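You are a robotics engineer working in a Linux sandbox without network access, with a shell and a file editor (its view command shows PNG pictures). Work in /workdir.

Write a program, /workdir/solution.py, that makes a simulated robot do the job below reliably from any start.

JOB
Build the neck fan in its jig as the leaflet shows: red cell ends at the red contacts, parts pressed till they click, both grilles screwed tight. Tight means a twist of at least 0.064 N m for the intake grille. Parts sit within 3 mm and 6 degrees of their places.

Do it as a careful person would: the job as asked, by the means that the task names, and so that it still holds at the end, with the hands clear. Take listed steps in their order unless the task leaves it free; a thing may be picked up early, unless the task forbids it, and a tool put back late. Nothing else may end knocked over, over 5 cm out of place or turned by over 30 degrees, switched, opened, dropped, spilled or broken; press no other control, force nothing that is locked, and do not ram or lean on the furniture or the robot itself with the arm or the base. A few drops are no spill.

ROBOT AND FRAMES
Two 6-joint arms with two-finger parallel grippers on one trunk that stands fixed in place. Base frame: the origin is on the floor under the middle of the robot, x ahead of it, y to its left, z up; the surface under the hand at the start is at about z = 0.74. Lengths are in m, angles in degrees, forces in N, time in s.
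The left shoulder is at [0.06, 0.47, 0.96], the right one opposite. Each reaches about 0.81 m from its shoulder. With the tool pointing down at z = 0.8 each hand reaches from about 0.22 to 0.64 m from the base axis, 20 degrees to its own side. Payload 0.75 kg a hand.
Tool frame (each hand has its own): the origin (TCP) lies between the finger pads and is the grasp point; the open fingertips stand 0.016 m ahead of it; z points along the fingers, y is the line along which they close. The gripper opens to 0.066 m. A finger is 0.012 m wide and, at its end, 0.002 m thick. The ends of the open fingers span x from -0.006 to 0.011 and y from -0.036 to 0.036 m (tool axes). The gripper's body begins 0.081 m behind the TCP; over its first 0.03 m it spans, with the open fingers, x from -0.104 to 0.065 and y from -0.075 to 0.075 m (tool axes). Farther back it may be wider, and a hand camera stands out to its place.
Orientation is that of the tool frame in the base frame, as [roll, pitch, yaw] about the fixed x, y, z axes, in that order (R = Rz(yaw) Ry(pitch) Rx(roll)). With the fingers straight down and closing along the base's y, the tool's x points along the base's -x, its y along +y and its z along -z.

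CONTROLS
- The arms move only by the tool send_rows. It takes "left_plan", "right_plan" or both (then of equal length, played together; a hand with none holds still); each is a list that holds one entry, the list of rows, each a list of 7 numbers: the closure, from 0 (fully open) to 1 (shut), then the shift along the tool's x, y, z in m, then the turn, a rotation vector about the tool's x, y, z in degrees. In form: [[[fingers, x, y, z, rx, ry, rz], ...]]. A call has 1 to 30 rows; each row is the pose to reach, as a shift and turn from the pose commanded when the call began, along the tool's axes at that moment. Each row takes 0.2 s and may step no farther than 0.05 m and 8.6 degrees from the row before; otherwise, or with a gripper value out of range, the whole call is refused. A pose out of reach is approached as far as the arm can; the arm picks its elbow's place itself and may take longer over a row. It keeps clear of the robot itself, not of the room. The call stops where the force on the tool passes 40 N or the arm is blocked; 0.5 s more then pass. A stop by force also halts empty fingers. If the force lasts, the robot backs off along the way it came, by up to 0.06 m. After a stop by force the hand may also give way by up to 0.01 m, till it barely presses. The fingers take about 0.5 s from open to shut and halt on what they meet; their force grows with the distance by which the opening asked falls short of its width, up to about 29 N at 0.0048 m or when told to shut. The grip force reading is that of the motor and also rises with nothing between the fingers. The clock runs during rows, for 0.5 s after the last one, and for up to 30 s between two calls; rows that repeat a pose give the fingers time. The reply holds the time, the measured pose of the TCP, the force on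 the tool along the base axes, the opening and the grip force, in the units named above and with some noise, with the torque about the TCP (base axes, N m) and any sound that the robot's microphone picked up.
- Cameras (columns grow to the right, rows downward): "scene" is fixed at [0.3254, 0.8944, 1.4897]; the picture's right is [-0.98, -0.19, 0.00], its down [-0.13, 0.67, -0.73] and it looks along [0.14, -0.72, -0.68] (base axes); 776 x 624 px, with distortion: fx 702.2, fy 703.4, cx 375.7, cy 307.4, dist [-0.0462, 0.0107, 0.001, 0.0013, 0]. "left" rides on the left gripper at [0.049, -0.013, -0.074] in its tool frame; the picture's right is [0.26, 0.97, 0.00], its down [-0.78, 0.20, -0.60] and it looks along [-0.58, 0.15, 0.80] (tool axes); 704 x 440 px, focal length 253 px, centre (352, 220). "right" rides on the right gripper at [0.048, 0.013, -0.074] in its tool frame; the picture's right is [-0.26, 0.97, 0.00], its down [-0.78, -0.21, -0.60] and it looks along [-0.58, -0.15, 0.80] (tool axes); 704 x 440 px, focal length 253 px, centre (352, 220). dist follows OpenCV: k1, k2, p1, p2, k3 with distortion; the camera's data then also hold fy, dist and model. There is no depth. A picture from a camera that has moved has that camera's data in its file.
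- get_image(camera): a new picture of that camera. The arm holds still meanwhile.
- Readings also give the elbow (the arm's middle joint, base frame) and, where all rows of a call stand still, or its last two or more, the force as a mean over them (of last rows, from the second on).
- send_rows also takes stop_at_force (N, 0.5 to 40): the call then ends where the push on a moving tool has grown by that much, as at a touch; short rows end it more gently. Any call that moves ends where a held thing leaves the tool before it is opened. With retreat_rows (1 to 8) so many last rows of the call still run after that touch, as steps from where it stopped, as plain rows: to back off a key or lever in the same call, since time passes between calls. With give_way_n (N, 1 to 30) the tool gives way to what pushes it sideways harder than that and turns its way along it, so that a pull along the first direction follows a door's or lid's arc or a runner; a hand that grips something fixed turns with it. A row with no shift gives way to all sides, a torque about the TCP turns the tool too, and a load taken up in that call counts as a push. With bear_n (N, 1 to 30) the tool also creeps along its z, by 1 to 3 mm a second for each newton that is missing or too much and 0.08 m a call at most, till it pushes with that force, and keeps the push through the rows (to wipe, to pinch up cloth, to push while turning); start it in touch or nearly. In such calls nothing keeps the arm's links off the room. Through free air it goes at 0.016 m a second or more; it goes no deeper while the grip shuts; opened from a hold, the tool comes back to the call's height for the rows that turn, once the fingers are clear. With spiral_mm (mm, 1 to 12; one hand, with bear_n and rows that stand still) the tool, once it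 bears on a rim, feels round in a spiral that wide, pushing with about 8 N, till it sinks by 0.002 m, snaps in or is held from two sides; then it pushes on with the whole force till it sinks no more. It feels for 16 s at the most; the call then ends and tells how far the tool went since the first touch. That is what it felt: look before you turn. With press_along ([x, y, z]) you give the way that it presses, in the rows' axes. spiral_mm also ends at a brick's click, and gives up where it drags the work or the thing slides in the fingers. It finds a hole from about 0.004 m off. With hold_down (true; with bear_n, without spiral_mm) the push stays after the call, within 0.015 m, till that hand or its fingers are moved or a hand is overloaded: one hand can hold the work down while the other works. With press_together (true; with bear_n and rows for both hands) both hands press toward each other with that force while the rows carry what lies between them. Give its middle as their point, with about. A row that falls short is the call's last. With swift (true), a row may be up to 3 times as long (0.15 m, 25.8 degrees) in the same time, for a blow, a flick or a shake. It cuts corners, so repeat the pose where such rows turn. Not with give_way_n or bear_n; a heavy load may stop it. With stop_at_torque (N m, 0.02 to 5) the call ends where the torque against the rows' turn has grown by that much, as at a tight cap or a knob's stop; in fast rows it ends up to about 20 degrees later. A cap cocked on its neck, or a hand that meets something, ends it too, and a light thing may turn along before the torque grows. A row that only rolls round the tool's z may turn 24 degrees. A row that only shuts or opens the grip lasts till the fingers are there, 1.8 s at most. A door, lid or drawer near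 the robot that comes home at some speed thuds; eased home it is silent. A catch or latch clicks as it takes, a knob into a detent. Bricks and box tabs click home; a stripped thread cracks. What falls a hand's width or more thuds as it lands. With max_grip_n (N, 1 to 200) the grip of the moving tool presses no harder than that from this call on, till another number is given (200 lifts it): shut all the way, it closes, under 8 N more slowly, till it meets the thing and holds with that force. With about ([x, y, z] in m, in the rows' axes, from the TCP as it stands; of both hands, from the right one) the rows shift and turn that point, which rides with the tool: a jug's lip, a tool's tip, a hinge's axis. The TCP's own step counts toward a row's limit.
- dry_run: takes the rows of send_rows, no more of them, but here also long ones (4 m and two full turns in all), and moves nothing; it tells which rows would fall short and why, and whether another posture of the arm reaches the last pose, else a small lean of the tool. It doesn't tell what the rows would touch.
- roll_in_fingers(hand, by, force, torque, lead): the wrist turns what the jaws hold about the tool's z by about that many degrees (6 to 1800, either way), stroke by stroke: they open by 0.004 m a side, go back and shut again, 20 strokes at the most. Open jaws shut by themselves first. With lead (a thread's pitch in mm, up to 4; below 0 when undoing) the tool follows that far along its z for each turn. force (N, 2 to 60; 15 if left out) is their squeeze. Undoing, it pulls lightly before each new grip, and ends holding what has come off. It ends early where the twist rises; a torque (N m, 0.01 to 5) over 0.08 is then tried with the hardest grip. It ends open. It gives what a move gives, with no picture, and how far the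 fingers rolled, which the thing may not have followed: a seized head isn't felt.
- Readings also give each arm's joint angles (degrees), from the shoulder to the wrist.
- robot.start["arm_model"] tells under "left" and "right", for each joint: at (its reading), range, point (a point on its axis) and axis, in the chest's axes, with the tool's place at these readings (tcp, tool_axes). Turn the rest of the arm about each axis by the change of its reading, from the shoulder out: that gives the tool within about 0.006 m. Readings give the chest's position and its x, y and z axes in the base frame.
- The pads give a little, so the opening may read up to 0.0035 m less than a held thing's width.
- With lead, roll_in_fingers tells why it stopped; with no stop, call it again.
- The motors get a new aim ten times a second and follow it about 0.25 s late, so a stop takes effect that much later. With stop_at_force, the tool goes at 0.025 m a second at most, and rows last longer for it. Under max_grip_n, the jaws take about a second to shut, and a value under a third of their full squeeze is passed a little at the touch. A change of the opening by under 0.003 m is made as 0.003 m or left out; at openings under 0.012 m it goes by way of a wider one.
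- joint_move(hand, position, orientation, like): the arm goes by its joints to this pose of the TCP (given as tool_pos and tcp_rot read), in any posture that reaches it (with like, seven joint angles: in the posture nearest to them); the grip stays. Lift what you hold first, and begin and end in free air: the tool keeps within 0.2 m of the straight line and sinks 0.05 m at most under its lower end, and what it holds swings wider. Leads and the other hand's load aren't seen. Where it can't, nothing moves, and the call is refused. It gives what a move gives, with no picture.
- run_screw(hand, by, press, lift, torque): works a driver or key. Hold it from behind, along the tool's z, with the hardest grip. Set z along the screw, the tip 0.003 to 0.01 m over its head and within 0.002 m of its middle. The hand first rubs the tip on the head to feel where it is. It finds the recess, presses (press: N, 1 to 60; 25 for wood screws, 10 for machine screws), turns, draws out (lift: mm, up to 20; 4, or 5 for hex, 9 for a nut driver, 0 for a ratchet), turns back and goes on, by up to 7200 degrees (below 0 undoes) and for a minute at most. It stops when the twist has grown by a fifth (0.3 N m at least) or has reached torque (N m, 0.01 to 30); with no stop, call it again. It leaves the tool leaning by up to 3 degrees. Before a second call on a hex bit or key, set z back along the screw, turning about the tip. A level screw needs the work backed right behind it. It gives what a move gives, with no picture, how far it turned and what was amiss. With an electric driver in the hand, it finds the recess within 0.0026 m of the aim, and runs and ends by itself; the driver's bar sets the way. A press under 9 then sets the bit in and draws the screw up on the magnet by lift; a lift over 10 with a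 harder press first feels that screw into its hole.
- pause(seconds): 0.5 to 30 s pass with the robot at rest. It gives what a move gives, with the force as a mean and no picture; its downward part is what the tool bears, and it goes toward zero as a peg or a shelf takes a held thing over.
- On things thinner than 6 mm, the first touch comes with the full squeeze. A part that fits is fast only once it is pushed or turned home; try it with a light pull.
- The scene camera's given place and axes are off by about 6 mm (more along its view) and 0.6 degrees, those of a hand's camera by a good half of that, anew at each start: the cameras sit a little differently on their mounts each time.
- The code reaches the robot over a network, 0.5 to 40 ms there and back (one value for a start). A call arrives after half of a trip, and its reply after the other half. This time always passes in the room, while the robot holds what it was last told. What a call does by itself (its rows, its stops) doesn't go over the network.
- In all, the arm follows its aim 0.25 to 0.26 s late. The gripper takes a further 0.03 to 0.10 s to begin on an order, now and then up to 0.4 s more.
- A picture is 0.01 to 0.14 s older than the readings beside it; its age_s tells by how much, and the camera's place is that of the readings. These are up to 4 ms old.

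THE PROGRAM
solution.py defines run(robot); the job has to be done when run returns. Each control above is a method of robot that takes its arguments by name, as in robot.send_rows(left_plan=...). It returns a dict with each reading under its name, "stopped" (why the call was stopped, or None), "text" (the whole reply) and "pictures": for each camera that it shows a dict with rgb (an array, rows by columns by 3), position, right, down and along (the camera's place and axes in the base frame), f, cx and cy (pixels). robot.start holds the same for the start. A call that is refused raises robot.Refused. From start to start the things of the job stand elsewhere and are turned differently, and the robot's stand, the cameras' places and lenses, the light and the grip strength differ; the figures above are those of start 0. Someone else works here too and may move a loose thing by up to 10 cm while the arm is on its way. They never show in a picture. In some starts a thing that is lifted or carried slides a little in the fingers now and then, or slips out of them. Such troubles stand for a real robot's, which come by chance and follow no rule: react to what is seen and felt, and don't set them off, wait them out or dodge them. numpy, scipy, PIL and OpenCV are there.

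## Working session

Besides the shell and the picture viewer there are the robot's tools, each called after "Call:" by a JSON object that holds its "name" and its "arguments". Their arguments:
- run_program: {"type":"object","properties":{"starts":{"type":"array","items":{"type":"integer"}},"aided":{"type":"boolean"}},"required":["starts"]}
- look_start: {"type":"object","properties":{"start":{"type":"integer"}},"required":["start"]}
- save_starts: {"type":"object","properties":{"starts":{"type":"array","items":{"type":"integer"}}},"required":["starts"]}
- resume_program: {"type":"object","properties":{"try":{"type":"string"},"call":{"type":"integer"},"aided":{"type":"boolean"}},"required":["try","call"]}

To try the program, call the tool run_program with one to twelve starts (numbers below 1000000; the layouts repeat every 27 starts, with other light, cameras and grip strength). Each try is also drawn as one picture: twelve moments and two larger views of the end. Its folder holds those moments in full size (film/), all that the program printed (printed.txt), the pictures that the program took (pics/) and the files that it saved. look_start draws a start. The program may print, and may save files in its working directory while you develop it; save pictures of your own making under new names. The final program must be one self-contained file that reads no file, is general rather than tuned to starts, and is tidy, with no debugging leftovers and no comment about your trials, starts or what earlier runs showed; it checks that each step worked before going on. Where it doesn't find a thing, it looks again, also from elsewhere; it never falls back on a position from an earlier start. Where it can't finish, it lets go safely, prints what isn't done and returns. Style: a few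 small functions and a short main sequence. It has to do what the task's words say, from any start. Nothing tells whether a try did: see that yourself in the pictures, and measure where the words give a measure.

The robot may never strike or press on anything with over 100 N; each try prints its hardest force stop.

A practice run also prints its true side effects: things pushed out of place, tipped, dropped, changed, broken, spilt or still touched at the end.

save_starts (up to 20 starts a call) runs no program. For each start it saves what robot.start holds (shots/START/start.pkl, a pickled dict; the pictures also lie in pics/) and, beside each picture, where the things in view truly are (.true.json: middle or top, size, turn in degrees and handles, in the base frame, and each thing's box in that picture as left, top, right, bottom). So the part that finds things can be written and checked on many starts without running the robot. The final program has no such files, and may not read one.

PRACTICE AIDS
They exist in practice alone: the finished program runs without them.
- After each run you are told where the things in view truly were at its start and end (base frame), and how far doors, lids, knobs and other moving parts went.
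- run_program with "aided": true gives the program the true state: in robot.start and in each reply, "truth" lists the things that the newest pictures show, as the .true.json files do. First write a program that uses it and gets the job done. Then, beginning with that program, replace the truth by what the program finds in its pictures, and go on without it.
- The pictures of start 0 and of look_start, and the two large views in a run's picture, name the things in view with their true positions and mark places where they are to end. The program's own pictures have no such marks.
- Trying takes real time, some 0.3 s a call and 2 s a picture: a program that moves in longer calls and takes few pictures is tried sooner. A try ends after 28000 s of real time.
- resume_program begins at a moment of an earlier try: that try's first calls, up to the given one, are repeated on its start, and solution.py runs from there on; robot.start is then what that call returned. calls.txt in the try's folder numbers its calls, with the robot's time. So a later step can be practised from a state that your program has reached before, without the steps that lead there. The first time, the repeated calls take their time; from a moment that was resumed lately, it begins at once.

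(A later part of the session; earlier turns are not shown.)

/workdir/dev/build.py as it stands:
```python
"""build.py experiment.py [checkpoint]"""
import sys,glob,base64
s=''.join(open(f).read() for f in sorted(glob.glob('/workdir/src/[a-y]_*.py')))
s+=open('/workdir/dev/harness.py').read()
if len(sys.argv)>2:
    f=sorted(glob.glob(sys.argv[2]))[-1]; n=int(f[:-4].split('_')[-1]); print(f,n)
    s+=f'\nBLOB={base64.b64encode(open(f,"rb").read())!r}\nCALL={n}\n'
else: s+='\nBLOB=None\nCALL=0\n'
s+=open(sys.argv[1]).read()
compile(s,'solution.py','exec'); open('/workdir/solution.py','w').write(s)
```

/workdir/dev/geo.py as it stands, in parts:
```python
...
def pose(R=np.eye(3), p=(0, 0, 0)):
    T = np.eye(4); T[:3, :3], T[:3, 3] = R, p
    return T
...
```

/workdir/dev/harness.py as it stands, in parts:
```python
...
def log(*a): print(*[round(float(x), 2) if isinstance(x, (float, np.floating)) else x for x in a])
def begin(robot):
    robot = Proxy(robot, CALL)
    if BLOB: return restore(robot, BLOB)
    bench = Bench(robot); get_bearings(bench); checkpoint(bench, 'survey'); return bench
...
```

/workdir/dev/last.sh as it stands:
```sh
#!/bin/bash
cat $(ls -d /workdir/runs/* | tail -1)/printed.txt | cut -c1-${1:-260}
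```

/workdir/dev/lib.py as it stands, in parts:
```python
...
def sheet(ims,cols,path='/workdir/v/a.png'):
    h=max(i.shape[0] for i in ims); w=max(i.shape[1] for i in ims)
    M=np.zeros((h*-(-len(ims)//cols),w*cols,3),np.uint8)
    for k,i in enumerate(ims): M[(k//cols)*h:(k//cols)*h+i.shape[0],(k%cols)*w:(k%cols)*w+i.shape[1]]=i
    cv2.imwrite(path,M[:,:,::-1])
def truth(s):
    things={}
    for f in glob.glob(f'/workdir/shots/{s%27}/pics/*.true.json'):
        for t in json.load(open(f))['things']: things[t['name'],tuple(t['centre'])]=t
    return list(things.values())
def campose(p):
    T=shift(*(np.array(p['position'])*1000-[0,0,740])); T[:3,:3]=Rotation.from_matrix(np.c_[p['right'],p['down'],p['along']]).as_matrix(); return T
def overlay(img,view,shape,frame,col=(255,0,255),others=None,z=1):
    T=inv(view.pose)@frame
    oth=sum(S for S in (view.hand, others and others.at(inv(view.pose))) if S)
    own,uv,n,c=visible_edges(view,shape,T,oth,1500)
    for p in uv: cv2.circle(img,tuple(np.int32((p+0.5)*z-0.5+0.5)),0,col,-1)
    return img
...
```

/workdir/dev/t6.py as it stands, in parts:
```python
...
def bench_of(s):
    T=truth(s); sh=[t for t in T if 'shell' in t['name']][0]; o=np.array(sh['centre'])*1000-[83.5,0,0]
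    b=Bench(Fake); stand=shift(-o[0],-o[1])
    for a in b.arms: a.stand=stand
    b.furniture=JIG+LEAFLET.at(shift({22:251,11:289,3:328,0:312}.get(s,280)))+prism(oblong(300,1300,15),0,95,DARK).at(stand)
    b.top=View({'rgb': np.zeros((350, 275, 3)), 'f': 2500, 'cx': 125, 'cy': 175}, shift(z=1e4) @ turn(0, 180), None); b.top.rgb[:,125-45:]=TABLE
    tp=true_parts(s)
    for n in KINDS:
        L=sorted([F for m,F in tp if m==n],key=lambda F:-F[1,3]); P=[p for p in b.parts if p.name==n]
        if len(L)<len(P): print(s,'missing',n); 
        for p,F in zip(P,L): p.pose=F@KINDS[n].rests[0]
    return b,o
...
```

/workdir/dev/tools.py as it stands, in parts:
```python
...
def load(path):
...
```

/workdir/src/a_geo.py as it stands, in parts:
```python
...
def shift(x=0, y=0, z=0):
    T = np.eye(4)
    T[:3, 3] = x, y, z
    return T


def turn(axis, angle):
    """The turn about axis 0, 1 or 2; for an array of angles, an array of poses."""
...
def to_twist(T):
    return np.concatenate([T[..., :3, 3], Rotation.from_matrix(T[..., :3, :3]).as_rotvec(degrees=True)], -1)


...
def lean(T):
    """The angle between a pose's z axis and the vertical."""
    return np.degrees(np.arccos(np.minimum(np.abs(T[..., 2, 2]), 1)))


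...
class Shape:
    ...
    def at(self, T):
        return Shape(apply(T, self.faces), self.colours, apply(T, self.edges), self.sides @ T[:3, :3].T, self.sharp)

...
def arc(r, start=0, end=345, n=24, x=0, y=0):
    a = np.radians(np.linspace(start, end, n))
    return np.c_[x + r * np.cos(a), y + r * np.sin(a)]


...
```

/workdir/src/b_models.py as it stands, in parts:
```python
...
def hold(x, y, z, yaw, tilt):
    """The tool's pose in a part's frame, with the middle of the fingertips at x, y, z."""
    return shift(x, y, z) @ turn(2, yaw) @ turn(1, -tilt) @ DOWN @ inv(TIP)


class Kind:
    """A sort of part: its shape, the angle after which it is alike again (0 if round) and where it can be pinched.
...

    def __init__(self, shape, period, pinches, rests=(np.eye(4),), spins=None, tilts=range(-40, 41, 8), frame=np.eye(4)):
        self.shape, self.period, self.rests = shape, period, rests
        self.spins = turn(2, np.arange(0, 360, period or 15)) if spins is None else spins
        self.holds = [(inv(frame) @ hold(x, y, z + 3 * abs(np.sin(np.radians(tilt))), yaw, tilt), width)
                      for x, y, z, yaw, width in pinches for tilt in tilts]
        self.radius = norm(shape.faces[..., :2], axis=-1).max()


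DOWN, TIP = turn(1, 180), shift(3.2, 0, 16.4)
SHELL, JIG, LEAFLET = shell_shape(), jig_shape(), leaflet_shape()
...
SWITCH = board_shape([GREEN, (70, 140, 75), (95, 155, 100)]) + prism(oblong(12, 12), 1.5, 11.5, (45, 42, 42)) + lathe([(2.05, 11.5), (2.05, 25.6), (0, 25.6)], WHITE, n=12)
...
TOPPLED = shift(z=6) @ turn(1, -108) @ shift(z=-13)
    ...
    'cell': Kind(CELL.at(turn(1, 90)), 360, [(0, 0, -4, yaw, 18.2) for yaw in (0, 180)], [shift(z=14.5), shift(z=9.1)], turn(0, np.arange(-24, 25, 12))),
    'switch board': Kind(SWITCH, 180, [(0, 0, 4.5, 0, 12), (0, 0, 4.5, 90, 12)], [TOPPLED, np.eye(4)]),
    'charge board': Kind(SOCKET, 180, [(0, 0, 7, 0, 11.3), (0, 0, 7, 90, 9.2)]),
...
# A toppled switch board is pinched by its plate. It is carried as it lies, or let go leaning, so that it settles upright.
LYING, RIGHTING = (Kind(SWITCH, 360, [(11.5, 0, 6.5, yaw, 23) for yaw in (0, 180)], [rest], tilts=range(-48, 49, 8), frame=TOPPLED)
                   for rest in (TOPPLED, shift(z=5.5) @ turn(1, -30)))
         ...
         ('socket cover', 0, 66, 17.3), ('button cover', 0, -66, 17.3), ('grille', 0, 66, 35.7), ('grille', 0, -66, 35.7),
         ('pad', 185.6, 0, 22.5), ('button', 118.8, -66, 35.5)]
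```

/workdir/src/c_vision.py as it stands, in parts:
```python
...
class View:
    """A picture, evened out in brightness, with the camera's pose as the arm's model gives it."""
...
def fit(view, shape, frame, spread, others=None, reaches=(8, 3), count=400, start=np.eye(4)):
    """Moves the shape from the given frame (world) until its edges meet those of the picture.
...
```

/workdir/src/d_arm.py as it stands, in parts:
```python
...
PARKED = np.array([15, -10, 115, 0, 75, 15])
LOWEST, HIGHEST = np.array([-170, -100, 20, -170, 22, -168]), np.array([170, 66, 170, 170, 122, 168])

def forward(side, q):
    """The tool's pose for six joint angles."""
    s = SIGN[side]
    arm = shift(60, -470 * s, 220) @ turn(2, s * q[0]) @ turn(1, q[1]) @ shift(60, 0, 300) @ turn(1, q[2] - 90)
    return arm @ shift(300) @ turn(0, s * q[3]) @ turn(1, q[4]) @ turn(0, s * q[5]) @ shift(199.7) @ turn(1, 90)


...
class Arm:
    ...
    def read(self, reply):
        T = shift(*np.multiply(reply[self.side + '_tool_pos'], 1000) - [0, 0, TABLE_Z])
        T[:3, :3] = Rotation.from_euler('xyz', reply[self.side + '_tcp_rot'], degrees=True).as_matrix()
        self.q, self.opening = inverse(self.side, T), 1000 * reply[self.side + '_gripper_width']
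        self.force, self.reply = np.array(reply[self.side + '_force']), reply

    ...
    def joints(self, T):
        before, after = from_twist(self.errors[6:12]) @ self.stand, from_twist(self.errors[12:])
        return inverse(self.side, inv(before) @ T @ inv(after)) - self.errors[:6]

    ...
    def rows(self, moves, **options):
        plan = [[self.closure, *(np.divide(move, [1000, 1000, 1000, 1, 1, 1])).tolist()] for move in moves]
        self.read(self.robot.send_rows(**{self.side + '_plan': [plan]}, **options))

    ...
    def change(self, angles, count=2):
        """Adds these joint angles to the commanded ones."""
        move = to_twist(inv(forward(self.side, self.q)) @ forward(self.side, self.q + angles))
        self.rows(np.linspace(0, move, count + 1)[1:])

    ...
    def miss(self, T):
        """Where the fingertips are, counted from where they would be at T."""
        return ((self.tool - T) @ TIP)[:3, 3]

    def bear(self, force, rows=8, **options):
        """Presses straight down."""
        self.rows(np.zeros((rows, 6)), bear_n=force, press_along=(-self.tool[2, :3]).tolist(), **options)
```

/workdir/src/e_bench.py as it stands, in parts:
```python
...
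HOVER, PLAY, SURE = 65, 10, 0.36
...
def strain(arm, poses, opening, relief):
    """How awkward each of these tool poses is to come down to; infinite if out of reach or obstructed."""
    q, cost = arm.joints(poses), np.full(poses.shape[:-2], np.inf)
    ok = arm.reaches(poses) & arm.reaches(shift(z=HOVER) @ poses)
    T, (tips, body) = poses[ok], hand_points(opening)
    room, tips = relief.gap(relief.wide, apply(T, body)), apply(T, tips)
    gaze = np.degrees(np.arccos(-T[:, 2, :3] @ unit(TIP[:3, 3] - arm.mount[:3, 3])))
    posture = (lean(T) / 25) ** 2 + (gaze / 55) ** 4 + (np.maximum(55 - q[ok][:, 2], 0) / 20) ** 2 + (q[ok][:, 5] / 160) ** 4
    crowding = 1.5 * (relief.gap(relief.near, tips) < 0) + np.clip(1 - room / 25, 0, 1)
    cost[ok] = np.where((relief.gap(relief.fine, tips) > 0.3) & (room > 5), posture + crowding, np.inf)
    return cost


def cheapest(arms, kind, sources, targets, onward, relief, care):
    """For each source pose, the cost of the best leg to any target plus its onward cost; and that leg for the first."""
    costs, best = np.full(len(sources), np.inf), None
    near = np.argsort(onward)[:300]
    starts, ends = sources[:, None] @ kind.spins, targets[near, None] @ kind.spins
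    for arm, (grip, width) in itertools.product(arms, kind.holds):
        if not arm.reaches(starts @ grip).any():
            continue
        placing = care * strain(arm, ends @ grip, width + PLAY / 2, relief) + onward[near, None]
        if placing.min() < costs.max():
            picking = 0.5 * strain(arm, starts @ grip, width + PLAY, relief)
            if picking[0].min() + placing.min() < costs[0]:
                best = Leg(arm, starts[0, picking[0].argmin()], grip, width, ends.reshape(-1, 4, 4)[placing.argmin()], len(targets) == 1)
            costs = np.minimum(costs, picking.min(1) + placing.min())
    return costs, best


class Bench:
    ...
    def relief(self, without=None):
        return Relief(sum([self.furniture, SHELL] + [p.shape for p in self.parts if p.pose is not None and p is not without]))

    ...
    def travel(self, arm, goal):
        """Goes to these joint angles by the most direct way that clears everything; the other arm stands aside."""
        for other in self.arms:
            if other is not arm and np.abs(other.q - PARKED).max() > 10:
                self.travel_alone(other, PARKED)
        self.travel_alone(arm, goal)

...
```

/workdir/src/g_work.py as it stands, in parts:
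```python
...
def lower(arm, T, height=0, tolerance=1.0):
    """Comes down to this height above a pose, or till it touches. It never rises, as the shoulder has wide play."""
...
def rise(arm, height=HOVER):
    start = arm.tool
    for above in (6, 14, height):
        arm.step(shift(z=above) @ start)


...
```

Call:
{"name": "resume_program", "arguments": {"try": "032_start2", "call": 1189}}

```text
start 2: the program ran to its end; ended at 1910 s after 79 calls; force stops 1, the hardest at 45 N; side effects: none; picture: runs/036_start2/film.png
truly, at the start (base frame, m): blower motor middle [0.502, -0.107, 0.745], turned 146.0 degrees; white impeller middle [0.324, -0.132, 0.749], turned 173.0 degrees; purple cell middle [0.31, 0.344, 0.754], turned -92.0 degrees; charge board middle [0.361, 0.248, 0.748], turned -135.0 degrees; socket cover middle [0.505, 0.26, 0.749], turned -90.0 degrees; intake grille middle [0.488, -0.166, 0.745], turned -92.0 degrees; blower motor middle [0.302, -0.211, 0.745], turned -140.0 degrees; white impeller middle [0.411, -0.204, 0.749], turned 155.0 degrees; purple cell middle [0.308, 0.3, 0.754], turned -92.0 degrees; switch board middle [0.252, -0.275, 0.746], turned -100.0 degrees; button cover middle [0.454, 0.423, 0.749], turned -118.0 degrees; intake grille middle [0.337, -0.318, 0.745], turned -15.0 degrees; orange button middle [0.281, -0.018, 0.745], turned 13.0 degrees; neck pad middle [0.577, -0.243, 0.747], turned -102.0 degrees; neck fan shell middle [0.454, 0.07, 0.765], turned -90.0 degrees; cell cradle middle [0.309, 0.323, 0.744], turned -92.0 degrees
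truly, at the end (base frame, m): socket cover middle [0.425, 0.137, 0.767], turned -90.0 degrees; intake grille middle [0.37, 0.137, 0.781], turned -146.0 degrees; white impeller middle [0.37, 0.005, 0.762], turned 109.0 degrees; switch board middle [0.489, 0.005, 0.769], turned 90.0 degrees; button cover middle [0.425, 0.005, 0.767], turned -90.0 degrees; intake grille middle [0.37, 0.005, 0.781], turned -31.0 degrees; neck pad middle [0.539, 0.07, 0.769], turned -90.0 degrees; neck fan shell middle [0.454, 0.071, 0.765], turned -90.0 degrees; leaflet middle [0.75, 0.095, 0.873], turned -83.0 degrees; cell cradle middle [0.309, 0.322, 0.744], turned -92.0 degrees

  push [ 3.97 -2.17  0.64] [-4.2  1.9 19.4] t: 1822.9
  push [ 4.03 -2.18  0.66] [-3.7  2.8 19.5] t: 1823.8
  push [ 4.03 -2.19  0.68] [-5.   4.3 21.4] t: 1824.7
  push [ 4.11 -2.27  0.69] [-6.8  4.2 23.4] t: 1825.6
  push [ 4.08 -2.28  0.7 ] [-6.1  4.7 25. ] t: 1826.5
  push [ 4.14 -2.28  0.72] [-5.4  4.5 27.1] t: 1827.4
  push [ 4.14 -2.29  0.65] [-6.2  4.8 27.6] t: 1828.3
  push [ 4.12 -2.28  0.68] [-5.8  4.3 28.4] t: 1829.2
  push [ 4.22 -2.28  0.68] [-9.1  5.  30.4] t: 1830.1
  push [ 4.27 -2.06  0.41] [-5.5  4.  32.7] t: 1831.0
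  push [ 4.24 -2.07  0.46] [-5.5  4.1 33.2] t: 1831.9
  push [ 4.31 -2.07  0.48] [-6.4  4.2 34.2] t: 1832.8
  push [ 4.29 -2.05  0.48] [-5.4  3.4 35.9] t: 1833.7
  push [ 4.39 -2.06  0.52] [-6.7  5.3 36.9] t: 1834.6
cost 1.63 24.0
   lower -3 3.9/4.7/2 0.4/5.7/2 0.4/5.0/4 2.0/5.0/5 2.1/4.8/7
touch [ 1.4  -1.52  1.78] [-8.6  7.3  7.1]
  push [ 5.26 -4.56  1.84] [-2.5  2.9 16.3] t: 1856.4
  push [ 5.62 -4.87  1.86] [-4.5  3.  17.4] t: 1857.3
  push [ 5.67 -4.86  1.81] [-4.4  3.2 19. ] t: 1858.2
  push [ 5.7  -4.86  1.83] [-5.4  4.2 21.2] t: 1859.1
  push [ 5.67 -4.86  1.85] [-6.  5. 22.] t: 1860.0
  push [ 5.73 -4.83  1.88] [-4.6  4.3 23.4] t: 1860.9
  push [ 5.74 -4.83  1.82] [-4.4  3.9 24.6] t: 1861.8
  push [ 5.71 -4.82  1.84] [-5.  4. 25.] t: 1862.7
  push [ 5.72 -4.82  1.88] [-5.6  2.9 24.6] t: 1863.7
  push [ 5.69 -4.81  1.91] [-6.3  4.6 28.3] t: 1864.5
  push [ 5.8  -4.91  1.85] [-6.1  5.  29.8] t: 1865.5
  push [ 5.66 -4.78  1.59] [-5.7  4.6 30.4] t: 1866.4
  push [ 5.63 -4.88  1.62] [-6.6  5.5 33.5] t: 1867.3
  push [ 5.74 -4.87  1.66] [-7.5  4.8 32.7] t: 1868.2
cost 0.45 8.0
   lower -3 1.7/10.7/2 1.1/5.7/2 0.5/3.7/2 1.0/3.0/4 1.2/2.9/7
touch [ 0.99  0.64 -0.06] [-8.6  8.1  6.6]
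  push [ 2.62 -0.75 -0.22] [-5.5  2.5 19.7] t: 1889.5
  push [ 2.58 -0.75 -0.22] [-5.1  2.2 20.4] t: 1890.4
  push [ 2.67 -0.68 -0.2 ] [-6.5  4.4 21.4] t: 1891.3
  push [ 2.74 -0.68 -0.19] [-5.9  3.5 22.1] t: 1892.2
  push [ 2.83 -0.71 -0.17] [-6.3  4.7 25.6] t: 1893.1
  push [ 2.79 -0.71 -0.17] [-6.7  3.6 25.7] t: 1894.0
  push [ 2.85 -0.74 -0.15] [-5.8  4.6 29.5] t: 1894.9
  push [ 2.81 -0.64 -0.14] [-4.7  3.3 29.3] t: 1895.8
  push [ 2.87 -0.67 -0.12] [-5.8  2.3 32. ] t: 1896.7
  push [ 2.94 -0.67 -0.11] [-5.5  4.2 33.5] t: 1897.6
  push [ 3.03 -0.7  -0.09] [-7.6  4.1 36.3] t: 1898.5
  push [ 3.06 -0.7  -0.09] [-6.7  5.  37.2] t: 1899.4
  push [ 2.81 -1.46  0.54] [-1.4  1.3  1. ] t: 1900.6 | stops so far: 1, the hardest at 45 N | stopped i
```

```bash
cd /workdir; dev/last.sh 150 | head -24
```

```text
cost 1.09 16.0
   lower -3 1.2/10.4/-0 1.0/5.4/0 0.6/4.2/2 1.7/4.0/5 2.6/4.1/7
touch [ 2.33 -1.06  1.1 ] [-7.7  5.1  7.3]
  push [ 3.97 -2.17  0.64] [-4.2  1.9 19.4] t: 1822.9
  push [ 4.03 -2.18  0.66] [-3.7  2.8 19.5] t: 1823.8
  push [ 4.03 -2.19  0.68] [-5.   4.3 21.4] t: 1824.7
  push [ 4.11 -2.27  0.69] [-6.8  4.2 23.4] t: 1825.6
  push [ 4.08 -2.28  0.7 ] [-6.1  4.7 25. ] t: 1826.5
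  push [ 4.14 -2.28  0.72] [-5.4  4.5 27.1] t: 1827.4
  push [ 4.14 -2.29  0.65] [-6.2  4.8 27.6] t: 1828.3
  push [ 4.12 -2.28  0.68] [-5.8  4.3 28.4] t: 1829.2
  push [ 4.22 -2.28  0.68] [-9.1  5.  30.4] t: 1830.1
  push [ 4.27 -2.06  0.41] [-5.5  4.  32.7] t: 1831.0
  push [ 4.24 -2.07  0.46] [-5.5  4.1 33.2] t: 1831.9
  push [ 4.31 -2.07  0.48] [-6.4  4.2 34.2] t: 1832.8
  push [ 4.29 -2.05  0.48] [-5.4  3.4 35.9] t: 1833.7
  push [ 4.39 -2.06  0.52] [-6.7  5.3 36.9] t: 1834.6
cost 1.63 24.0
   lower -3 3.9/4.7/2 0.4/5.7/2 0.4/5.0/4 2.0/5.0/5 2.1/4.8/7
touch [ 1.4  -1.52  1.78] [-8.6  7.3  7.1]
  push [ 5.26 -4.56  1.84] [-2.5  2.9 16.3] t: 1856.4
  push [ 5.62 -4.87  1.86] [-4.5  3.  17.4] t: 1857.3
  push [ 5.67 -4.86  1.81] [-4.4  3.2 19. ] t: 1858.2
  push [ 5.7  -4.86  1.83] [-5.4  4.2 21.2] t: 1859.1
```

```bash
cd /workdir/dev; cat > t7.py <<'E'
from t6 import *
for s in range(27):
    T=truth(s); sh=[t for t in T if 'shell' in t['name']][0]; o=np.array(sh['centre'])*1000-[83.5,0,0]
    lf=[t for t in T if 'leaflet' in t['name']]
    d=lambda x,y: min(np.hypot(o[0]+x-60,o[1]+y-sy) for sy in (470,-470))
    print(s,o[:2].round(),sh['yaw'],'fanL %.0f fanR %.0f cellL %.0f cellR %.0f sw %.0f ch %.0f pad %.0f padend %.0f'%(d(0,66),d(0,-66),d(68,66),d(68,-66),d(119,-66),d(119,66),d(185,0),min(d(163,49),d(163,-49))), [((np.array(l['centre'])*1000-o).round(),l['yaw']) for l in lf])
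E
python t7.py; grep -ho "leaflet middle[^;]*" /workdir/runs/*/printed.txt | head -3
```

```text
0 [420. 170.] -90.0 fanL 429 fanR 513 cellL 487 cellR 563 sw 602 ch 533 pad 622 padend 580 []
1 [420.  20.] -90.0 fanL 526 fanR 556 cellL 575 cellR 602 sw 639 ch 614 pad 706 padend 659 []
2 [370.  70.] -90.0 fanL 456 fanR 560 cellL 505 cellR 600 sw 634 ch 544 pad 637 padend 589 []
3 [470.  20.] -90.0 fanL 561 fanR 589 cellL 613 cellR 639 sw 678 ch 653 pad 746 padend 699 []
4 [420.  20.] -90.0 fanL 526 fanR 556 cellL 575 cellR 602 sw 639 ch 614 pad 706 padend 659 []
5 [420. 170.] -90.0 fanL 430 fanR 514 cellL 488 cellR 564 sw 603 ch 534 pad 623 padend 581 []
6 [420. 120.] -90.0 fanL 459 fanR 550 cellL 514 cellR 597 sw 635 ch 557 pad 648 padend 604 []
7 [370. 170.] -90.0 fanL 388 fanR 479 cellL 444 cellR 526 sw 564 ch 488 pad 578 padend 535 []
8 [320. 120.] -90.0 fanL 385 fanR 490 cellL 433 cellR 529 sw 562 ch 473 pad 566 padend 519 [(array([396., -13., 108.]), -83.0)]
9 [470.  70.] -90.0 fanL 529 fanR 621 cellL 584 cellR 668 sw 705 ch 626 pad 717 padend 672 []
10 [470.  70.] -90.0 fanL 529 fanR 621 cellL 584 cellR 668 sw 705 ch 626 pad 717 padend 672 []
11 [520.  70.] -90.0 fanL 568 fanR 654 cellL 624 cellR 704 sw 743 ch 668 pad 759 padend 715 []
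12 [420.  20.] -90.0 fanL 526 fanR 556 cellL 575 cellR 602 sw 639 ch 614 pad 706 padend 659 []
13 [370. 120.] -90.0 fanL 421 fanR 519 cellL 473 cellR 562 sw 598 ch 515 pad 607 padend 561 []
14 [470.  70.] -90.0 fanL 528 fanR 620 cellL 583 cellR 667 sw 705 ch 625 pad 717 padend 672 []
15 [420.  20.] -90.0 fanL 526 fanR 556 cellL 575 cellR 602 sw 639 ch 614 pad 706 padend 659 []
16 [370.  70.] -90.0 fanL 456 fanR 560 cellL 505 cellR 600 sw 634 ch 544 pad 637 padend 589 []
17 [370.  70.] -90.0 fanL 456 fanR 560 cellL 505 cellR 600 sw 634 ch 544 pad 637 padend 589 []
18 [370.  70.] -90.0 fanL 455 fanR 559 cellL 504 cellR 600 sw 633 ch 543 pad 636 padend 589 []
19 [370.  20.] -90.0 fanL 493 fanR 525 cellL 538 cellR 568 sw 603 ch 575 pad 669 padend 620 []
20 [420.  20.] -90.0 fanL 526 fanR 556 cellL 575 cellR 602 sw 639 ch 614 pad 706 padend 659 []
21 [470.  70.] -90.0 fanL 528 fanR 620 cellL 583 cellR 667 sw 705 ch 625 pad 717 padend 672 []
22 [520. 120.] -90.0 fanL 540 fanR 620 cellL 599 cellR 672 sw 713 ch 644 pad 733 padend 691 []
23 [420. 170.] -90.0 fanL 430 fanR 514 cellL 488 cellR 564 sw 603 ch 534 pad 623 padend 581 []
24 [420. 120.] -90.0 fanL 458 fanR 550 cellL 513 cellR 596 sw 634 ch 556 pad 647 padend 603 []
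25 [420. -80.] -90.0 fanL 581 fanR 484 cellL 625 cellR 536 sw 578 ch 661 pad 670 padend 624 []
26 [420.  70.] -90.0 fanL 491 fanR 589 cellL 543 cellR 633 sw 669 ch 584 pad 676 padend 630 []
```

```bash
cd /workdir/dev; python - <<'E'
from lib import *
for t in truth(2): print(t['name'],t['size'],t.get('foot_top_z'),t.get('tilt'))
E
cat > x7.py <<'E'
def run(robot):
    bench=begin(robot); arm=bench.arms[0]; part=bench.parts[12]
    def jac():
        M=forward(arm.side,(arm.q+0.01*np.eye(6)).T); F=forward(arm.side,arm.q)
        return np.c_[(M-F)[:,:3,3]/1000, np.radians(to_twist(M@inv(F))[:,3:])]/np.radians(0.01)
    def tau():
        arm.rows(np.zeros((5,6))); return jac()@np.r_[arm.force,arm.reply['left_moment']],arm.q.copy()
    x,y=arc(62,38,38,1,119.6)[0]
    P=np.array([shift(x,y,36.5)@turn(2,yaw)@turn(1,-t)@DOWN@inv(TIP) for yaw in range(0,360,15) for t in (32,)])
    c=strain(arm,P,0,bench.relief(without=part)); P=P[c.argmin()]; log('cost',c.min(),lean(P))
    bench.travel(arm,arm.joints(shift(z=40)@P)); lower(arm,P,-3,2); log('touch',arm.miss(P),arm.force,arm.q)
    arm.change([0,1,.5,0,.5,0])
    for j,d in ((1,1),(2,1),(4,2),(0,.7),(3,2),(5,2)):
        t0,q0=tau(); e=np.eye(6)[j]*d
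        for s in (1,-1):
            arm.change(s*e); t1,q1=tau(); log(j,s,'dq',q1-q0,'dtau',t1-t0,'K',-(t1-t0)[j]/np.radians(s*d-(q1-q0)[j]),arm.force); t0,q0=t1,q1
    arm.bear(1); rise(arm,40)
E
python build.py x7.py '/workdir/runs/032_start2/ck_padded*'
```

```text
blower motor [0.022, 0.022, 0.01] [0.74, 0.75] 0
white impeller [0.044, 0.044, 0.019] [0.74, 0.758] 0
purple cell [0.018, 0.065, 0.018] [0.744, 0.765] 8
charge board [0.023, 0.019, 0.016] [0.74, 0.756] 0
socket cover [0.062, 0.171, 0.019] [0.74, 0.759] 0
intake grille [0.048, 0.048, 0.01] [0.74, 0.75] 0
blower motor [0.022, 0.022, 0.01] [0.74, 0.75] 0
white impeller [0.044, 0.044, 0.019] [0.74, 0.758] 0
purple cell [0.018, 0.065, 0.018] [0.744, 0.765] 8
switch board [0.023, 0.019, 0.026] [0.733, 0.759] 108
button cover [0.062, 0.171, 0.019] [0.74, 0.759] 0
intake grille [0.048, 0.048, 0.01] [0.74, 0.75] 0
orange button [0.014, 0.014, 0.01] [0.74, 0.75] 0
neck pad [0.148, 0.059, 0.014] [0.74, 0.754] 0
neck fan shell [0.194, 0.229, 0.034] [0.748, 0.782] 0
cell cradle [0.088, 0.048, 0.008] [0.74, 0.747] 0
/workdir/runs/032_start2/ck_padded_1189.pkl 1189
```

Call:
{"name": "resume_program", "arguments": {"try": "032_start2", "call": 1189}}

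```text
start 2: the program ran to its end; ended at 1870 s after 45 calls; force stops 0; side effects: none; picture: runs/037_start2/film.png
truly, at the start (base frame, m): blower motor middle [0.502, -0.107, 0.745], turned 146.0 degrees; white impeller middle [0.324, -0.132, 0.749], turned 173.0 degrees; purple cell middle [0.31, 0.344, 0.754], turned -92.0 degrees; charge board middle [0.361, 0.248, 0.748], turned -135.0 degrees; socket cover middle [0.505, 0.26, 0.749], turned -90.0 degrees; intake grille middle [0.488, -0.166, 0.745], turned -92.0 degrees; blower motor middle [0.302, -0.211, 0.745], turned -140.0 degrees; white impeller middle [0.411, -0.204, 0.749], turned 155.0 degrees; purple cell middle [0.308, 0.3, 0.754], turned -92.0 degrees; switch board middle [0.252, -0.275, 0.746], turned -100.0 degrees; button cover middle [0.454, 0.423, 0.749], turned -118.0 degrees; intake grille middle [0.337, -0.318, 0.745], turned -15.0 degrees; orange button middle [0.281, -0.018, 0.745], turned 13.0 degrees; neck pad middle [0.577, -0.243, 0.747], turned -102.0 degrees; neck fan shell middle [0.454, 0.07, 0.765], turned -90.0 degrees; cell cradle middle [0.309, 0.323, 0.744], turned -92.0 degrees
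truly, at the end (base frame, m): socket cover middle [0.424, 0.136, 0.767], turned -90.0 degrees; intake grille middle [0.369, 0.136, 0.781], turned -146.0 degrees; white impeller middle [0.369, 0.004, 0.762], turned 109.0 degrees; switch board middle [0.488, 0.005, 0.769], turned 90.0 degrees; button cover middle [0.424, 0.004, 0.767], turned -90.0 degrees; intake grille middle [0.369, 0.004, 0.781], turned -31.0 degrees; neck pad middle [0.538, 0.071, 0.769], turned -90.0 degrees; neck fan shell middle [0.453, 0.07, 0.765], turned -90.0 degrees; leaflet middle [0.75, 0.095, 0.873], turned -83.0 degrees; cell cradle middle [0.309, 0.322, 0.744], turned -92.0 degrees
cost 2.88 32.0
   lower -3 3.9/24.0/2 1.0/21.1/1 0.9/18.9/2 1.4/17.2/2 1.9/11.7/1 0.5/8.8/1 0.5/6.3/3 1.0/6.0/4 2.4/5.8/6
touch [ 1.71 -1.72  2.82] [-2.7  2.8  6.5] [ 39.87  43.19  82.83 -16.91  22.59  20.9 ]
1 1 dq [-0.    0.12 -0.15 -0.19 -0.04  0.26] dtau [-0.16 -4.55 -1.14 -0.08  0.16  0.  ] K 297.0 [-7.   6.9 21.8]
1 -1 dq [-0.11 -0.02 -0.04  0.86  0.04 -0.82] dtau [ 0.79  3.61  1.16  0.14  0.   -0.  ] K 210.76 [-4.9  3.5 14.7]
2 1 dq [ 0.06 -0.18  0.58 -0.92 -0.83  0.72] dtau [-0.47 -0.5  -2.21 -0.2  -1.1  -0.04] K 300.99 [ 4.9 -2.1 12.5]
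2 -1 dq [ 0.02  0.15 -0.47  0.32  0.74 -0.17] dtau [0.53 1.64 2.75 0.25 1.13 0.05] K 299.31 [-1.6  1.8 11.6]
4 1 dq [ 0.21 -0.06 -0.21 -0.84  1.18  0.87] dtau [ 0.56 -0.19 -1.18  0.03 -0.76  0.04] K 53.02 [ 1.5 -2.1 10.9]
4 -1 dq [-0.22  0.05 -0.03  1.41 -0.34 -1.04] dtau [-0.81 -0.91  1.82 -0.02  1.4  -0.  ] K 48.53 [-4.9  4.4 15.4]
0 1 dq [ 0.1   0.02  0.09 -0.78 -0.36  0.07] dtau [-0.9  -0.47 -1.41 -0.26 -0.63 -0.07] K 86.33 [-1.1  2.2 14.7]
0 -1 dq [-0.03 -0.05  0.18 -0.02 -0.33  0.36] dtau [0.26 1.23 0.84 0.13 0.1  0.06] K 22.3 [-2.1  2.4 12.5]
3 1 dq [-0.32 -0.04  0.07  2.04 -0.27 -0.2 ] dtau [ 0.4  -0.81 -0.68  0.04 -0.27 -0.01] K 54.3 [-1.4  0.9 13.5]
3 -1 dq [ 0.26  0.02  0.02 -1.75  0.04 -0.02] dtau [-0.61  0.21  0.57 -0.11  0.33 -0.03] K -24.85 [-2.2  2.9 13.6]
5 1 dq [ 0.01  0.01 -0.01 -0.21 -0.01  1.71] dtau [ 0.25 -0.04 -0.22  0.   -0.17 -0.04] K 7.04 [-2.6  2.6 13.3]
5 -1 dq [ 0.03  0.   -0.05 -0.07  0.12 -1.1 ] dtau [-0.22  0.85  0.27  0.11  0.03  0.13] K 8.08 [-1.8  2.2 11.6]
```

```bash
cd /workdir; cp -r src /tmp/src_bak1; python - <<'E'
import re
def sub(f,a,b,n=1):
    s=open(f).read(); assert s.count(a)>=1,(f,a); open(f,'w').write(s.replace(a,b) if n==0 else s.replace(a,b,n))
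f='src/b_models.py'
sub(f,"tilts=range(-40, 41, 8), frame=np.eye(4)):","frame=np.eye(4)):")
sub(f,"for x, y, z, yaw, width in pinches for tilt in tilts]","for x, y, z, yaw, width in pinches for tilt in TILTS]")
sub(f,"DOWN, TIP = turn(1, 180), shift(3.2, 0, 16.4)","DOWN, TIP, TILTS = turn(1, 180), shift(3.2, 0, 16.4), range(-48, 49, 8)")
sub(f,"[rest], tilts=range(-48, 49, 8), frame=TOPPLED)","[rest], frame=TOPPLED)")
sub(f,"'switch board': Kind(SWITCH, 180, [(0, 0, 4.5, 0, 12), (0, 0, 4.5, 90, 12)], [TOPPLED, np.eye(4)]),",
"'switch board': Kind(SWITCH, 180, [(0, 0, 4.5, 0, 12), (0, 0, 4.5, 90, 12)] + [(0, 0, 14.5, yaw, 4.1) for yaw in (30, 45, 60, 120, 135, 150)],\n                         [TOPPLED, np.eye(4)]),")
sub(f,"('button', 118.8, -66, 35.5)]","('button', 118.8, -66, 37)]")
sub('src/e_bench.py',"placing = care * strain(arm, ends @ grip, width + PLAY / 2, relief) + onward[near, None]","placing = care * strain(arm, ends @ grip, width + PLAY, relief) + onward[near, None] + 2 * (width < 6)")
E
cd dev; sed -i 's/txt+=f.{arm.side\[0\].upper()}{lean(T):.0f}/txt+=("s" if w<6 else "")+f'"'"'{arm.side[0].upper()}{lean(T):.0f}/' t6.py; grep -n "txt+=" t6.py; (python t6.py 0 3 9 10 > /tmp/a.txt &  python t6.py 11 14 22 26 > /tmp/b.txt; wait); cat /tmp/a.txt /tmp/b.txt
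```

```text
22:            except Trouble as e: txt+='FAIL'; break
23:            txt+=("s" if w<6 else "")+f'{arm.side[0].upper()}{lean(T):.0f}/{lean(target@grip):.0f}'+(f'({b.cost:.1f})' if final else '>')
0 [419.5 170. ] 27s moto:R0/0>L8/8(0.2) moto:R0/0>L8/8(0.2) impe:L0/0(0.1) impe:L8/8(0.7) cell:L0/0(1.6) cell:L0/0(1.6) swit:L0/0>R40/38>L8/8(2.2) char:L16/16(1.5) sock:L0/0(0.1) butt:L0/0(0.6) gril:R32/32>L0/0(0.1) gril:R16/16>L0/0(0.1) pad:FAIL butt:L8/8(0.6)
3 [469.5  20. ] 32s moto:R0/0>L8/8(0.5) moto:R8/8(1.9) impe:R0/0>L0/0(0.2) impe:R8/8(0.4) cell:L8/14(2.1) cell:L0/0>R8/14(2.9) swit:L32/46>sR32/32(5.1) char:R0/0>L24/24(2.2) sock:L8/8(0.4) butt:L8/8>R16/16(1.1) gril:R0/0>L0/0(0.1) gril:R8/8(0.4) pad:R8/8>L8/8>L32/32(5.1) butt:R32/32(3.3)
9 [470.5  70. ] 24s moto:L8/8(0.2) moto:R16/16(2.8) impe:R0/0>L0/0(0.1) impe:R16/16(1.2) cell:L0/12(1.8) cell:L33/27(4.3) swit:R40/38>sR40/40(6.7) char:L16/16(1.3) sock:L0/0(0.1) butt:L0/0>L24/24(2.3) gril:R8/8>L0/0(0.1) gril:R16/16(1.2) pad:R24/24>L32/32(4.5) butt:R40/40(4.9)
10 [470.5  70. ] 26s moto:R40/40>L8/8(0.2) moto:R16/16(2.7) impe:L0/0(0.1) impe:R16/16(1.3) cell:L0/12(1.8) cell:L24/27(3.8) swit:R40/38>sR40/40(6.7) char:L16/16(1.3) sock:L0/0(0.1) butt:L24/24(2.3) gril:R8/8>L0/0(0.1) gril:R16/16(1.2) pad:R8/8>R0/0>L0/0>L24/24(2.9) butt:R40/40(4.9)
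11 [519.5  70. ] 11s moto:R8/8>L8/8(0.9) moto:R24/24(3.8) impe:R8/8>L0/0(0.1) impe:R24/24(2.3) cell:L8/14(2.3) cell:FAIL swit:FAIL char:R0/0>L24/24(2.9) sock:L8/8(0.5) butt:L48/48(11.7) gril:R24/24>L0/0(0.1) gril:R24/24(2.6) pad:FAIL butt:FAIL
14 [469.5  70. ] 23s moto:L8/8(0.2) moto:L16/16(2.7) impe:R0/0>L0/0(0.1) impe:R16/16(1.2) cell:L0/12(1.8) cell:L24/27(3.8) swit:L32/46>sR40/40(6.7) char:L16/16(1.3) sock:L0/0(0.2) butt:L24/24(2.5) gril:R32/32>L0/0(0.1) gril:R16/16(1.2) pad:R8/8>L0/0>L24/24(2.9) butt:L32/32(4.4)
22 [519.5 120. ] 27s moto:L8/8(0.2) moto:L24/24(3.5) impe:FAIL impe:R32/32(3.8) cell:L8/8(2.1) cell:L24/27(3.9) swit:R40/38>sL40/40(7.5) char:L24/24(2.2) sock:L0/0(0.2) butt:L24/24(2.4) gril:R24/24>L8/8(0.5) gril:R0/0>L16/16(1.2) pad:R40/40>R0/0>L32/32(4.9) butt:L40/40(5.7)
26 [420.5  70. ] 26s moto:L8/8(0.2) moto:R8/8(1.9) impe:R0/0>L8/8(0.4) impe:R8/8(0.4) cell:L0/0(1.6) cell:L8/14(2.5) swit:R0/0>R40/38>sL24/24(4.6) char:L8/8(0.4) sock:L0/0(0.1) butt:L16/16(1.0) gril:R0/0>L0/0(0.1) gril:R8/8(0.4) pad:R8/8>L32/32(3.2) butt:R24/24(2.9)
```

```bash
cd /workdir/dev; cat > t8.py <<'E'
from lib import *
out={}; ims=[]
for s in range(27):
    st=pickle.load(open(f'/workdir/shots/{s}/start.pkl','rb')); p=st['pictures']['scene']
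    sh=[t for t in truth(s) if 'shell' in t['name']][0]; o=np.array(sh['centre'])*1000-[83.5,0,0]
    K=np.array([[p['f'],0,p['cx']],[0,p['fy'],p['cy']],[0,0,1]]); p=dict(p); p['rgb']=cv2.undistort(np.ascontiguousarray(p['rgb']),K,np.array(p['dist']))
    v=View(p,shift(-o[0],-o[1])@campose(p),None)
    X,q,c=fit(v,JIG+SHELL,np.eye(4),[10,10,1,.3,.3,1],reaches=(12,6,3)); v.pose=inv(X)@v.pose
    r=[fit(v,LEAFLET,shift(x,y)@turn(2,a),[20,20,.5,.1,.1,6],reaches=(20,10,4,3),count=200) for x in (250,290,330) for y in (-120,-60,0,60,120) for a in (-10,10)]
    F,q2,c=max(r,key=lambda r:r[1]); out[s]=F; print(s,round(q,2),round(q2,2),to_twist(F)[[0,1,5]],flush=True)
    ims.append(cv2.resize(overlay(np.clip(v.rgb,0,255).astype(np.uint8),v,LEAFLET,F)[60:560,:500],(250,250),interpolation=cv2.INTER_AREA))
pickle.dump(out,open('leaflets.pkl','wb')); sheet(ims,7)
E
python t8.py
```

```text
0 0.85 0.55 [323.18  74.53 -10.2 ]
1 0.86 0.57 [266.88 -88.25  -4.51]
2 0.43 0.73 [301.86  19.09   6.5 ]
3 0.82 0.57 [331.74  17.37  -5.94]
4 0.86 0.68 [310.93  87.96   0.17]
5 0.6 0.76 [332.95 -69.03   5.74]
6 0.81 0.79 [322.29  45.1  -16.77]
7 0.85 0.65 [289.75 -80.84  11.53]
8 0.43 0.75 [316.57 -15.85   7.01]
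9 0.22 0.57 [307.23 117.03  -3.  ]
10 0.8 0.44 [323.    36.96   4.02]
11 0.83 0.67 [298.47 -60.46  -1.34]
12 0.74 0.54 [311.62 -44.48   1.89]
13 0.71 0.7 [318.84 -47.27   3.03]
14 0.84 0.8 [336.77  -5.81  15.47]
15 0.49 0.54 [320.32  -5.3   -0.2 ]
16 0.57 0.66 [307.41 -29.76  11.31]
17 0.83 0.56 [315.72  84.89  -4.14]
18 0.86 0.68 [321.47  20.78  -0.73]
19 0.78 0.69 [276.63  -8.08  -2.61]
20 0.85 0.7 [310.02 -24.23  -1.51]
21 0.83 0.67 [320.29  -0.74  -4.2 ]
22 0.82 0.7 [261.05 -44.58   0.  ]
23 0.77 0.57 [315.88  85.78  -9.78]
24 0.82 0.49 [304.86  63.02  15.21]
25 0.79 0.55 [309.39 -66.15   8.53]
26 0.82 0.59 [321.63 -23.88 -15.39]
```

View /workdir/v/a.png

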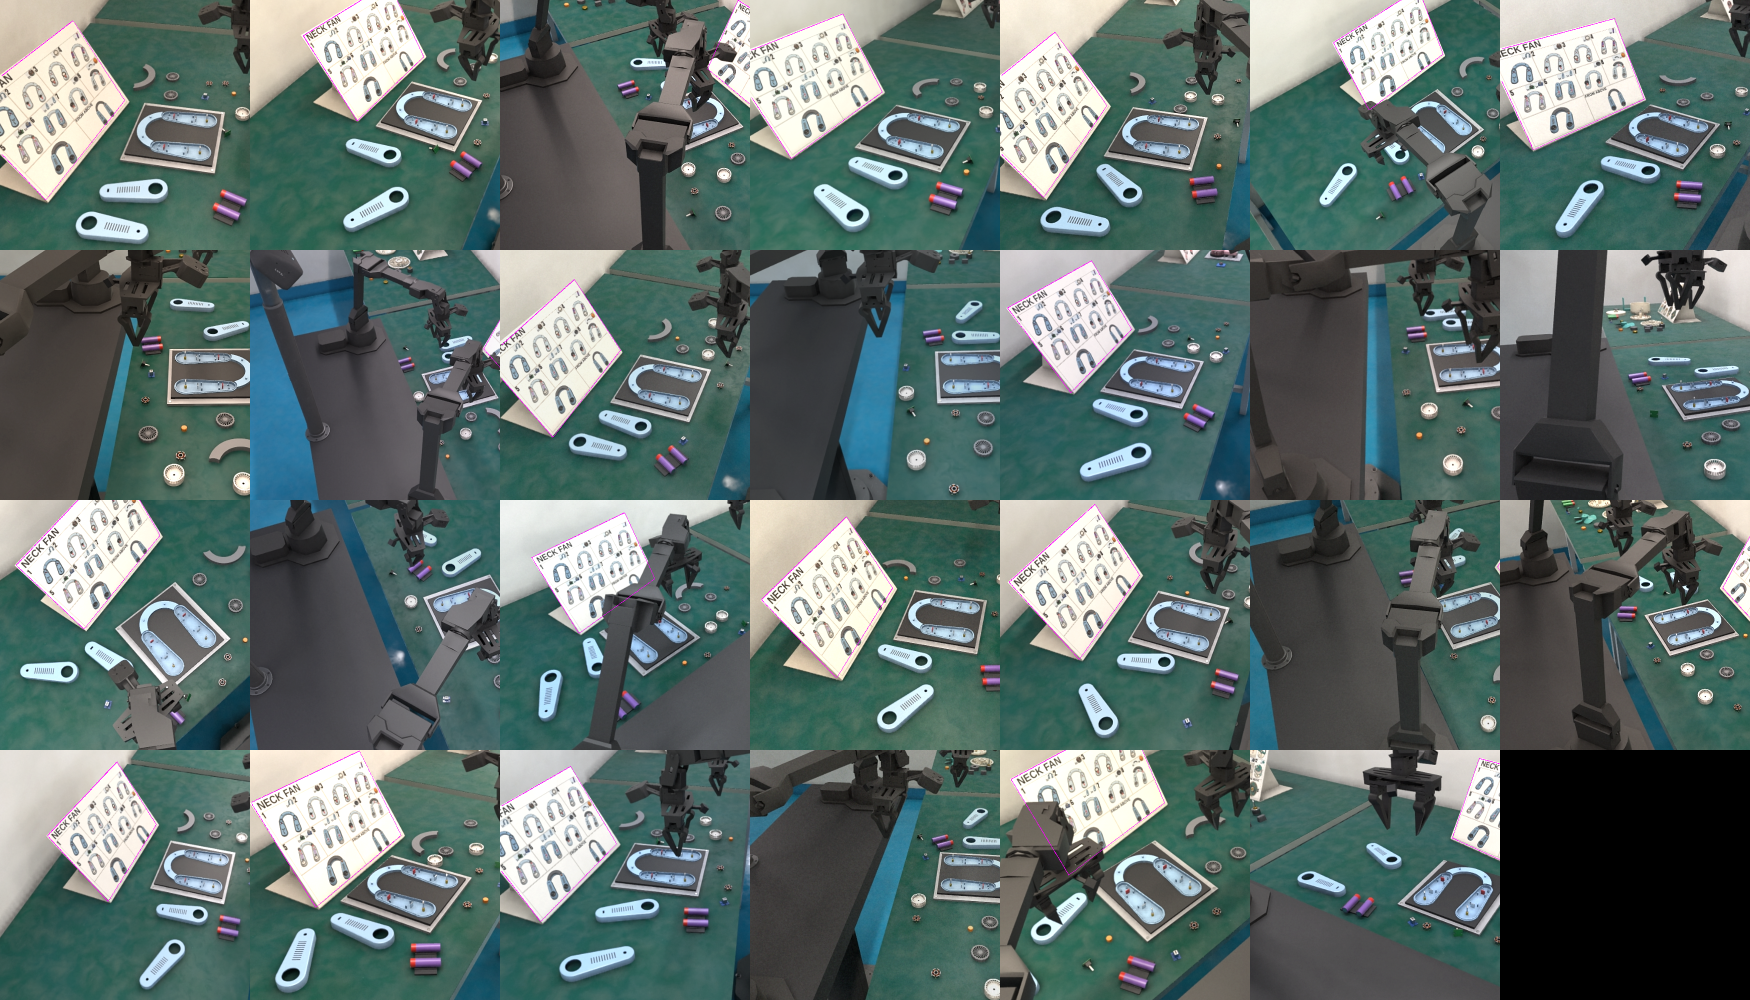

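```bash
cd /workdir; cat > dev/ed.py <<'E'
def sub(f,a,b):
    f='/workdir/'+f; s=open(f).read(); assert s.count(a)==1,(f,s.count(a),a); open(f,'w').write(s.replace(a,b))
E
cd dev; python - <<'E'
from ed import *
sub('src/b_models.py',"range(-48, 49, 8)","(*range(-40, 41, 8), 44, 48)")
sub('src/d_arm.py',"-170, 22, -168","-170, 14, -168")
sub('src/e_bench.py',"posture = (lean(T) / 25) ** 2 + (gaze / 55) ** 4 + (np.maximum(55 - q[ok][:, 2], 0) / 20) ** 2 + (q[ok][:, 5] / 160) ** 4",
"stretch = np.maximum([55, 32] - q[ok][:, [2, 4]], 0) / [20, 10]\n    posture = (lean(T) / 25) ** 2 + (gaze / 55) ** 4 + (stretch ** 2).sum(1) + (q[ok][:, 5] / 160) ** 4")
sub('dev/t6.py',"LEAFLET.at(shift({22:251,11:289,3:328,0:312}.get(s,280)))","LEAFLET.at(pickle.load(open('/workdir/dev/leaflets.pkl','rb'))[s])")
sub('dev/t6.py',"except Trouble as e: txt+='FAIL'; break","""except Trouble as e:
                R=b.relief(without=p); k=LYING if lean(p.pose)>45 else p.kind
                pk=min(strain(a,p.pose@k.spins@g,w+PLAY,R).min() for a in b.arms for g,w in k.holds); pl=min(strain(a,p.goal@p.kind.spins@g,w+PLAY,R).min() for a in b.arms for g,w in p.kind.holds)
                txt+=f'FAIL[pick {pk:.1f} place {pl:.1f} at {to_twist(p.pose)[[0,1,5]].round()}]'; break""")
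E
python -c "
from lib import *
print(hold(0,0,0,0,40))"; (python t6.py 0 11 > /tmp/a.txt &  python t6.py 22 10 > /tmp/b.txt; wait); cat /tmp/a.txt /tmp/b.txt
```

```text
[[-0.77  0.    0.64 -8.09]
 [ 0.    1.    0.    0.  ]
 [-0.64  0.   -0.77 14.62]
 [ 0.    0.    0.    1.  ]]
0 [419.5 170. ] 30s moto:R0/0>L8/8(0.2) moto:R0/0>L8/8(0.2) impe:L0/0(0.1) impe:L8/8(0.7) cell:L8/8(1.7) cell:L0/0(1.7) swit:L0/0>R40/38>L8/8(2.2) char:L16/16(1.5) sock:L0/0(0.1) butt:L0/0(0.6) gril:R32/32>L0/0(0.1) gril:R16/16>L0/0(0.1) pad:FAIL[pick inf place 0.3 at [ 228. -261.  179.]] butt:L8/8(0.6)
11 [519.5  70. ] 15s moto:R8/8>L8/8(0.9) moto:R24/24(3.8) impe:R8/8>L0/0(0.1) impe:R24/24(2.3) cell:L8/14(2.3) cell:FAIL[pick 0.1 place inf at [-114.  124.  -17.]] swit:FAIL[pick 0.3 place inf at [  51. -260.    8.]] char:R0/0>L24/24(2.9) sock:L8/8(0.5) butt:L48/48(11.7) gril:R24/24>L0/0(0.1) gril:R24/24(2.6) pad:FAIL[pick inf place 5.4 at [ 210. -310. -177.]] butt:FAIL[pick 0.1 place inf at [ -58. -302.   48.]]
22 [519.5 120. ] 26s moto:L8/8(0.2) moto:L24/24(3.5) impe:R44/44>L0/0(0.1) impe:R32/32(3.8) cell:L8/8(2.1) cell:L24/27(3.9) swit:R40/38>sL40/40(7.5) char:L24/24(2.2) sock:L0/0(0.2) butt:L24/24(2.4) gril:R24/24>L8/8(0.5) gril:R0/0>L16/16(1.2) pad:R40/40>R0/0>L32/32(4.9) butt:L40/40(5.7)
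10 [470.5  70. ] 29s moto:R40/40>L8/8(0.2) moto:R16/16(2.8) impe:L0/0(0.1) impe:R16/16(1.3) cell:L0/12(1.8) cell:L27/27(4.0) swit:R40/38>sR40/40(6.7) char:L16/16(1.3) sock:L0/0(0.1) butt:L24/24(2.3) gril:R8/8>L0/0(0.1) gril:R16/16(1.2) pad:R8/8>R0/0>L0/0>L24/24(2.9) butt:R40/40(4.9)
```

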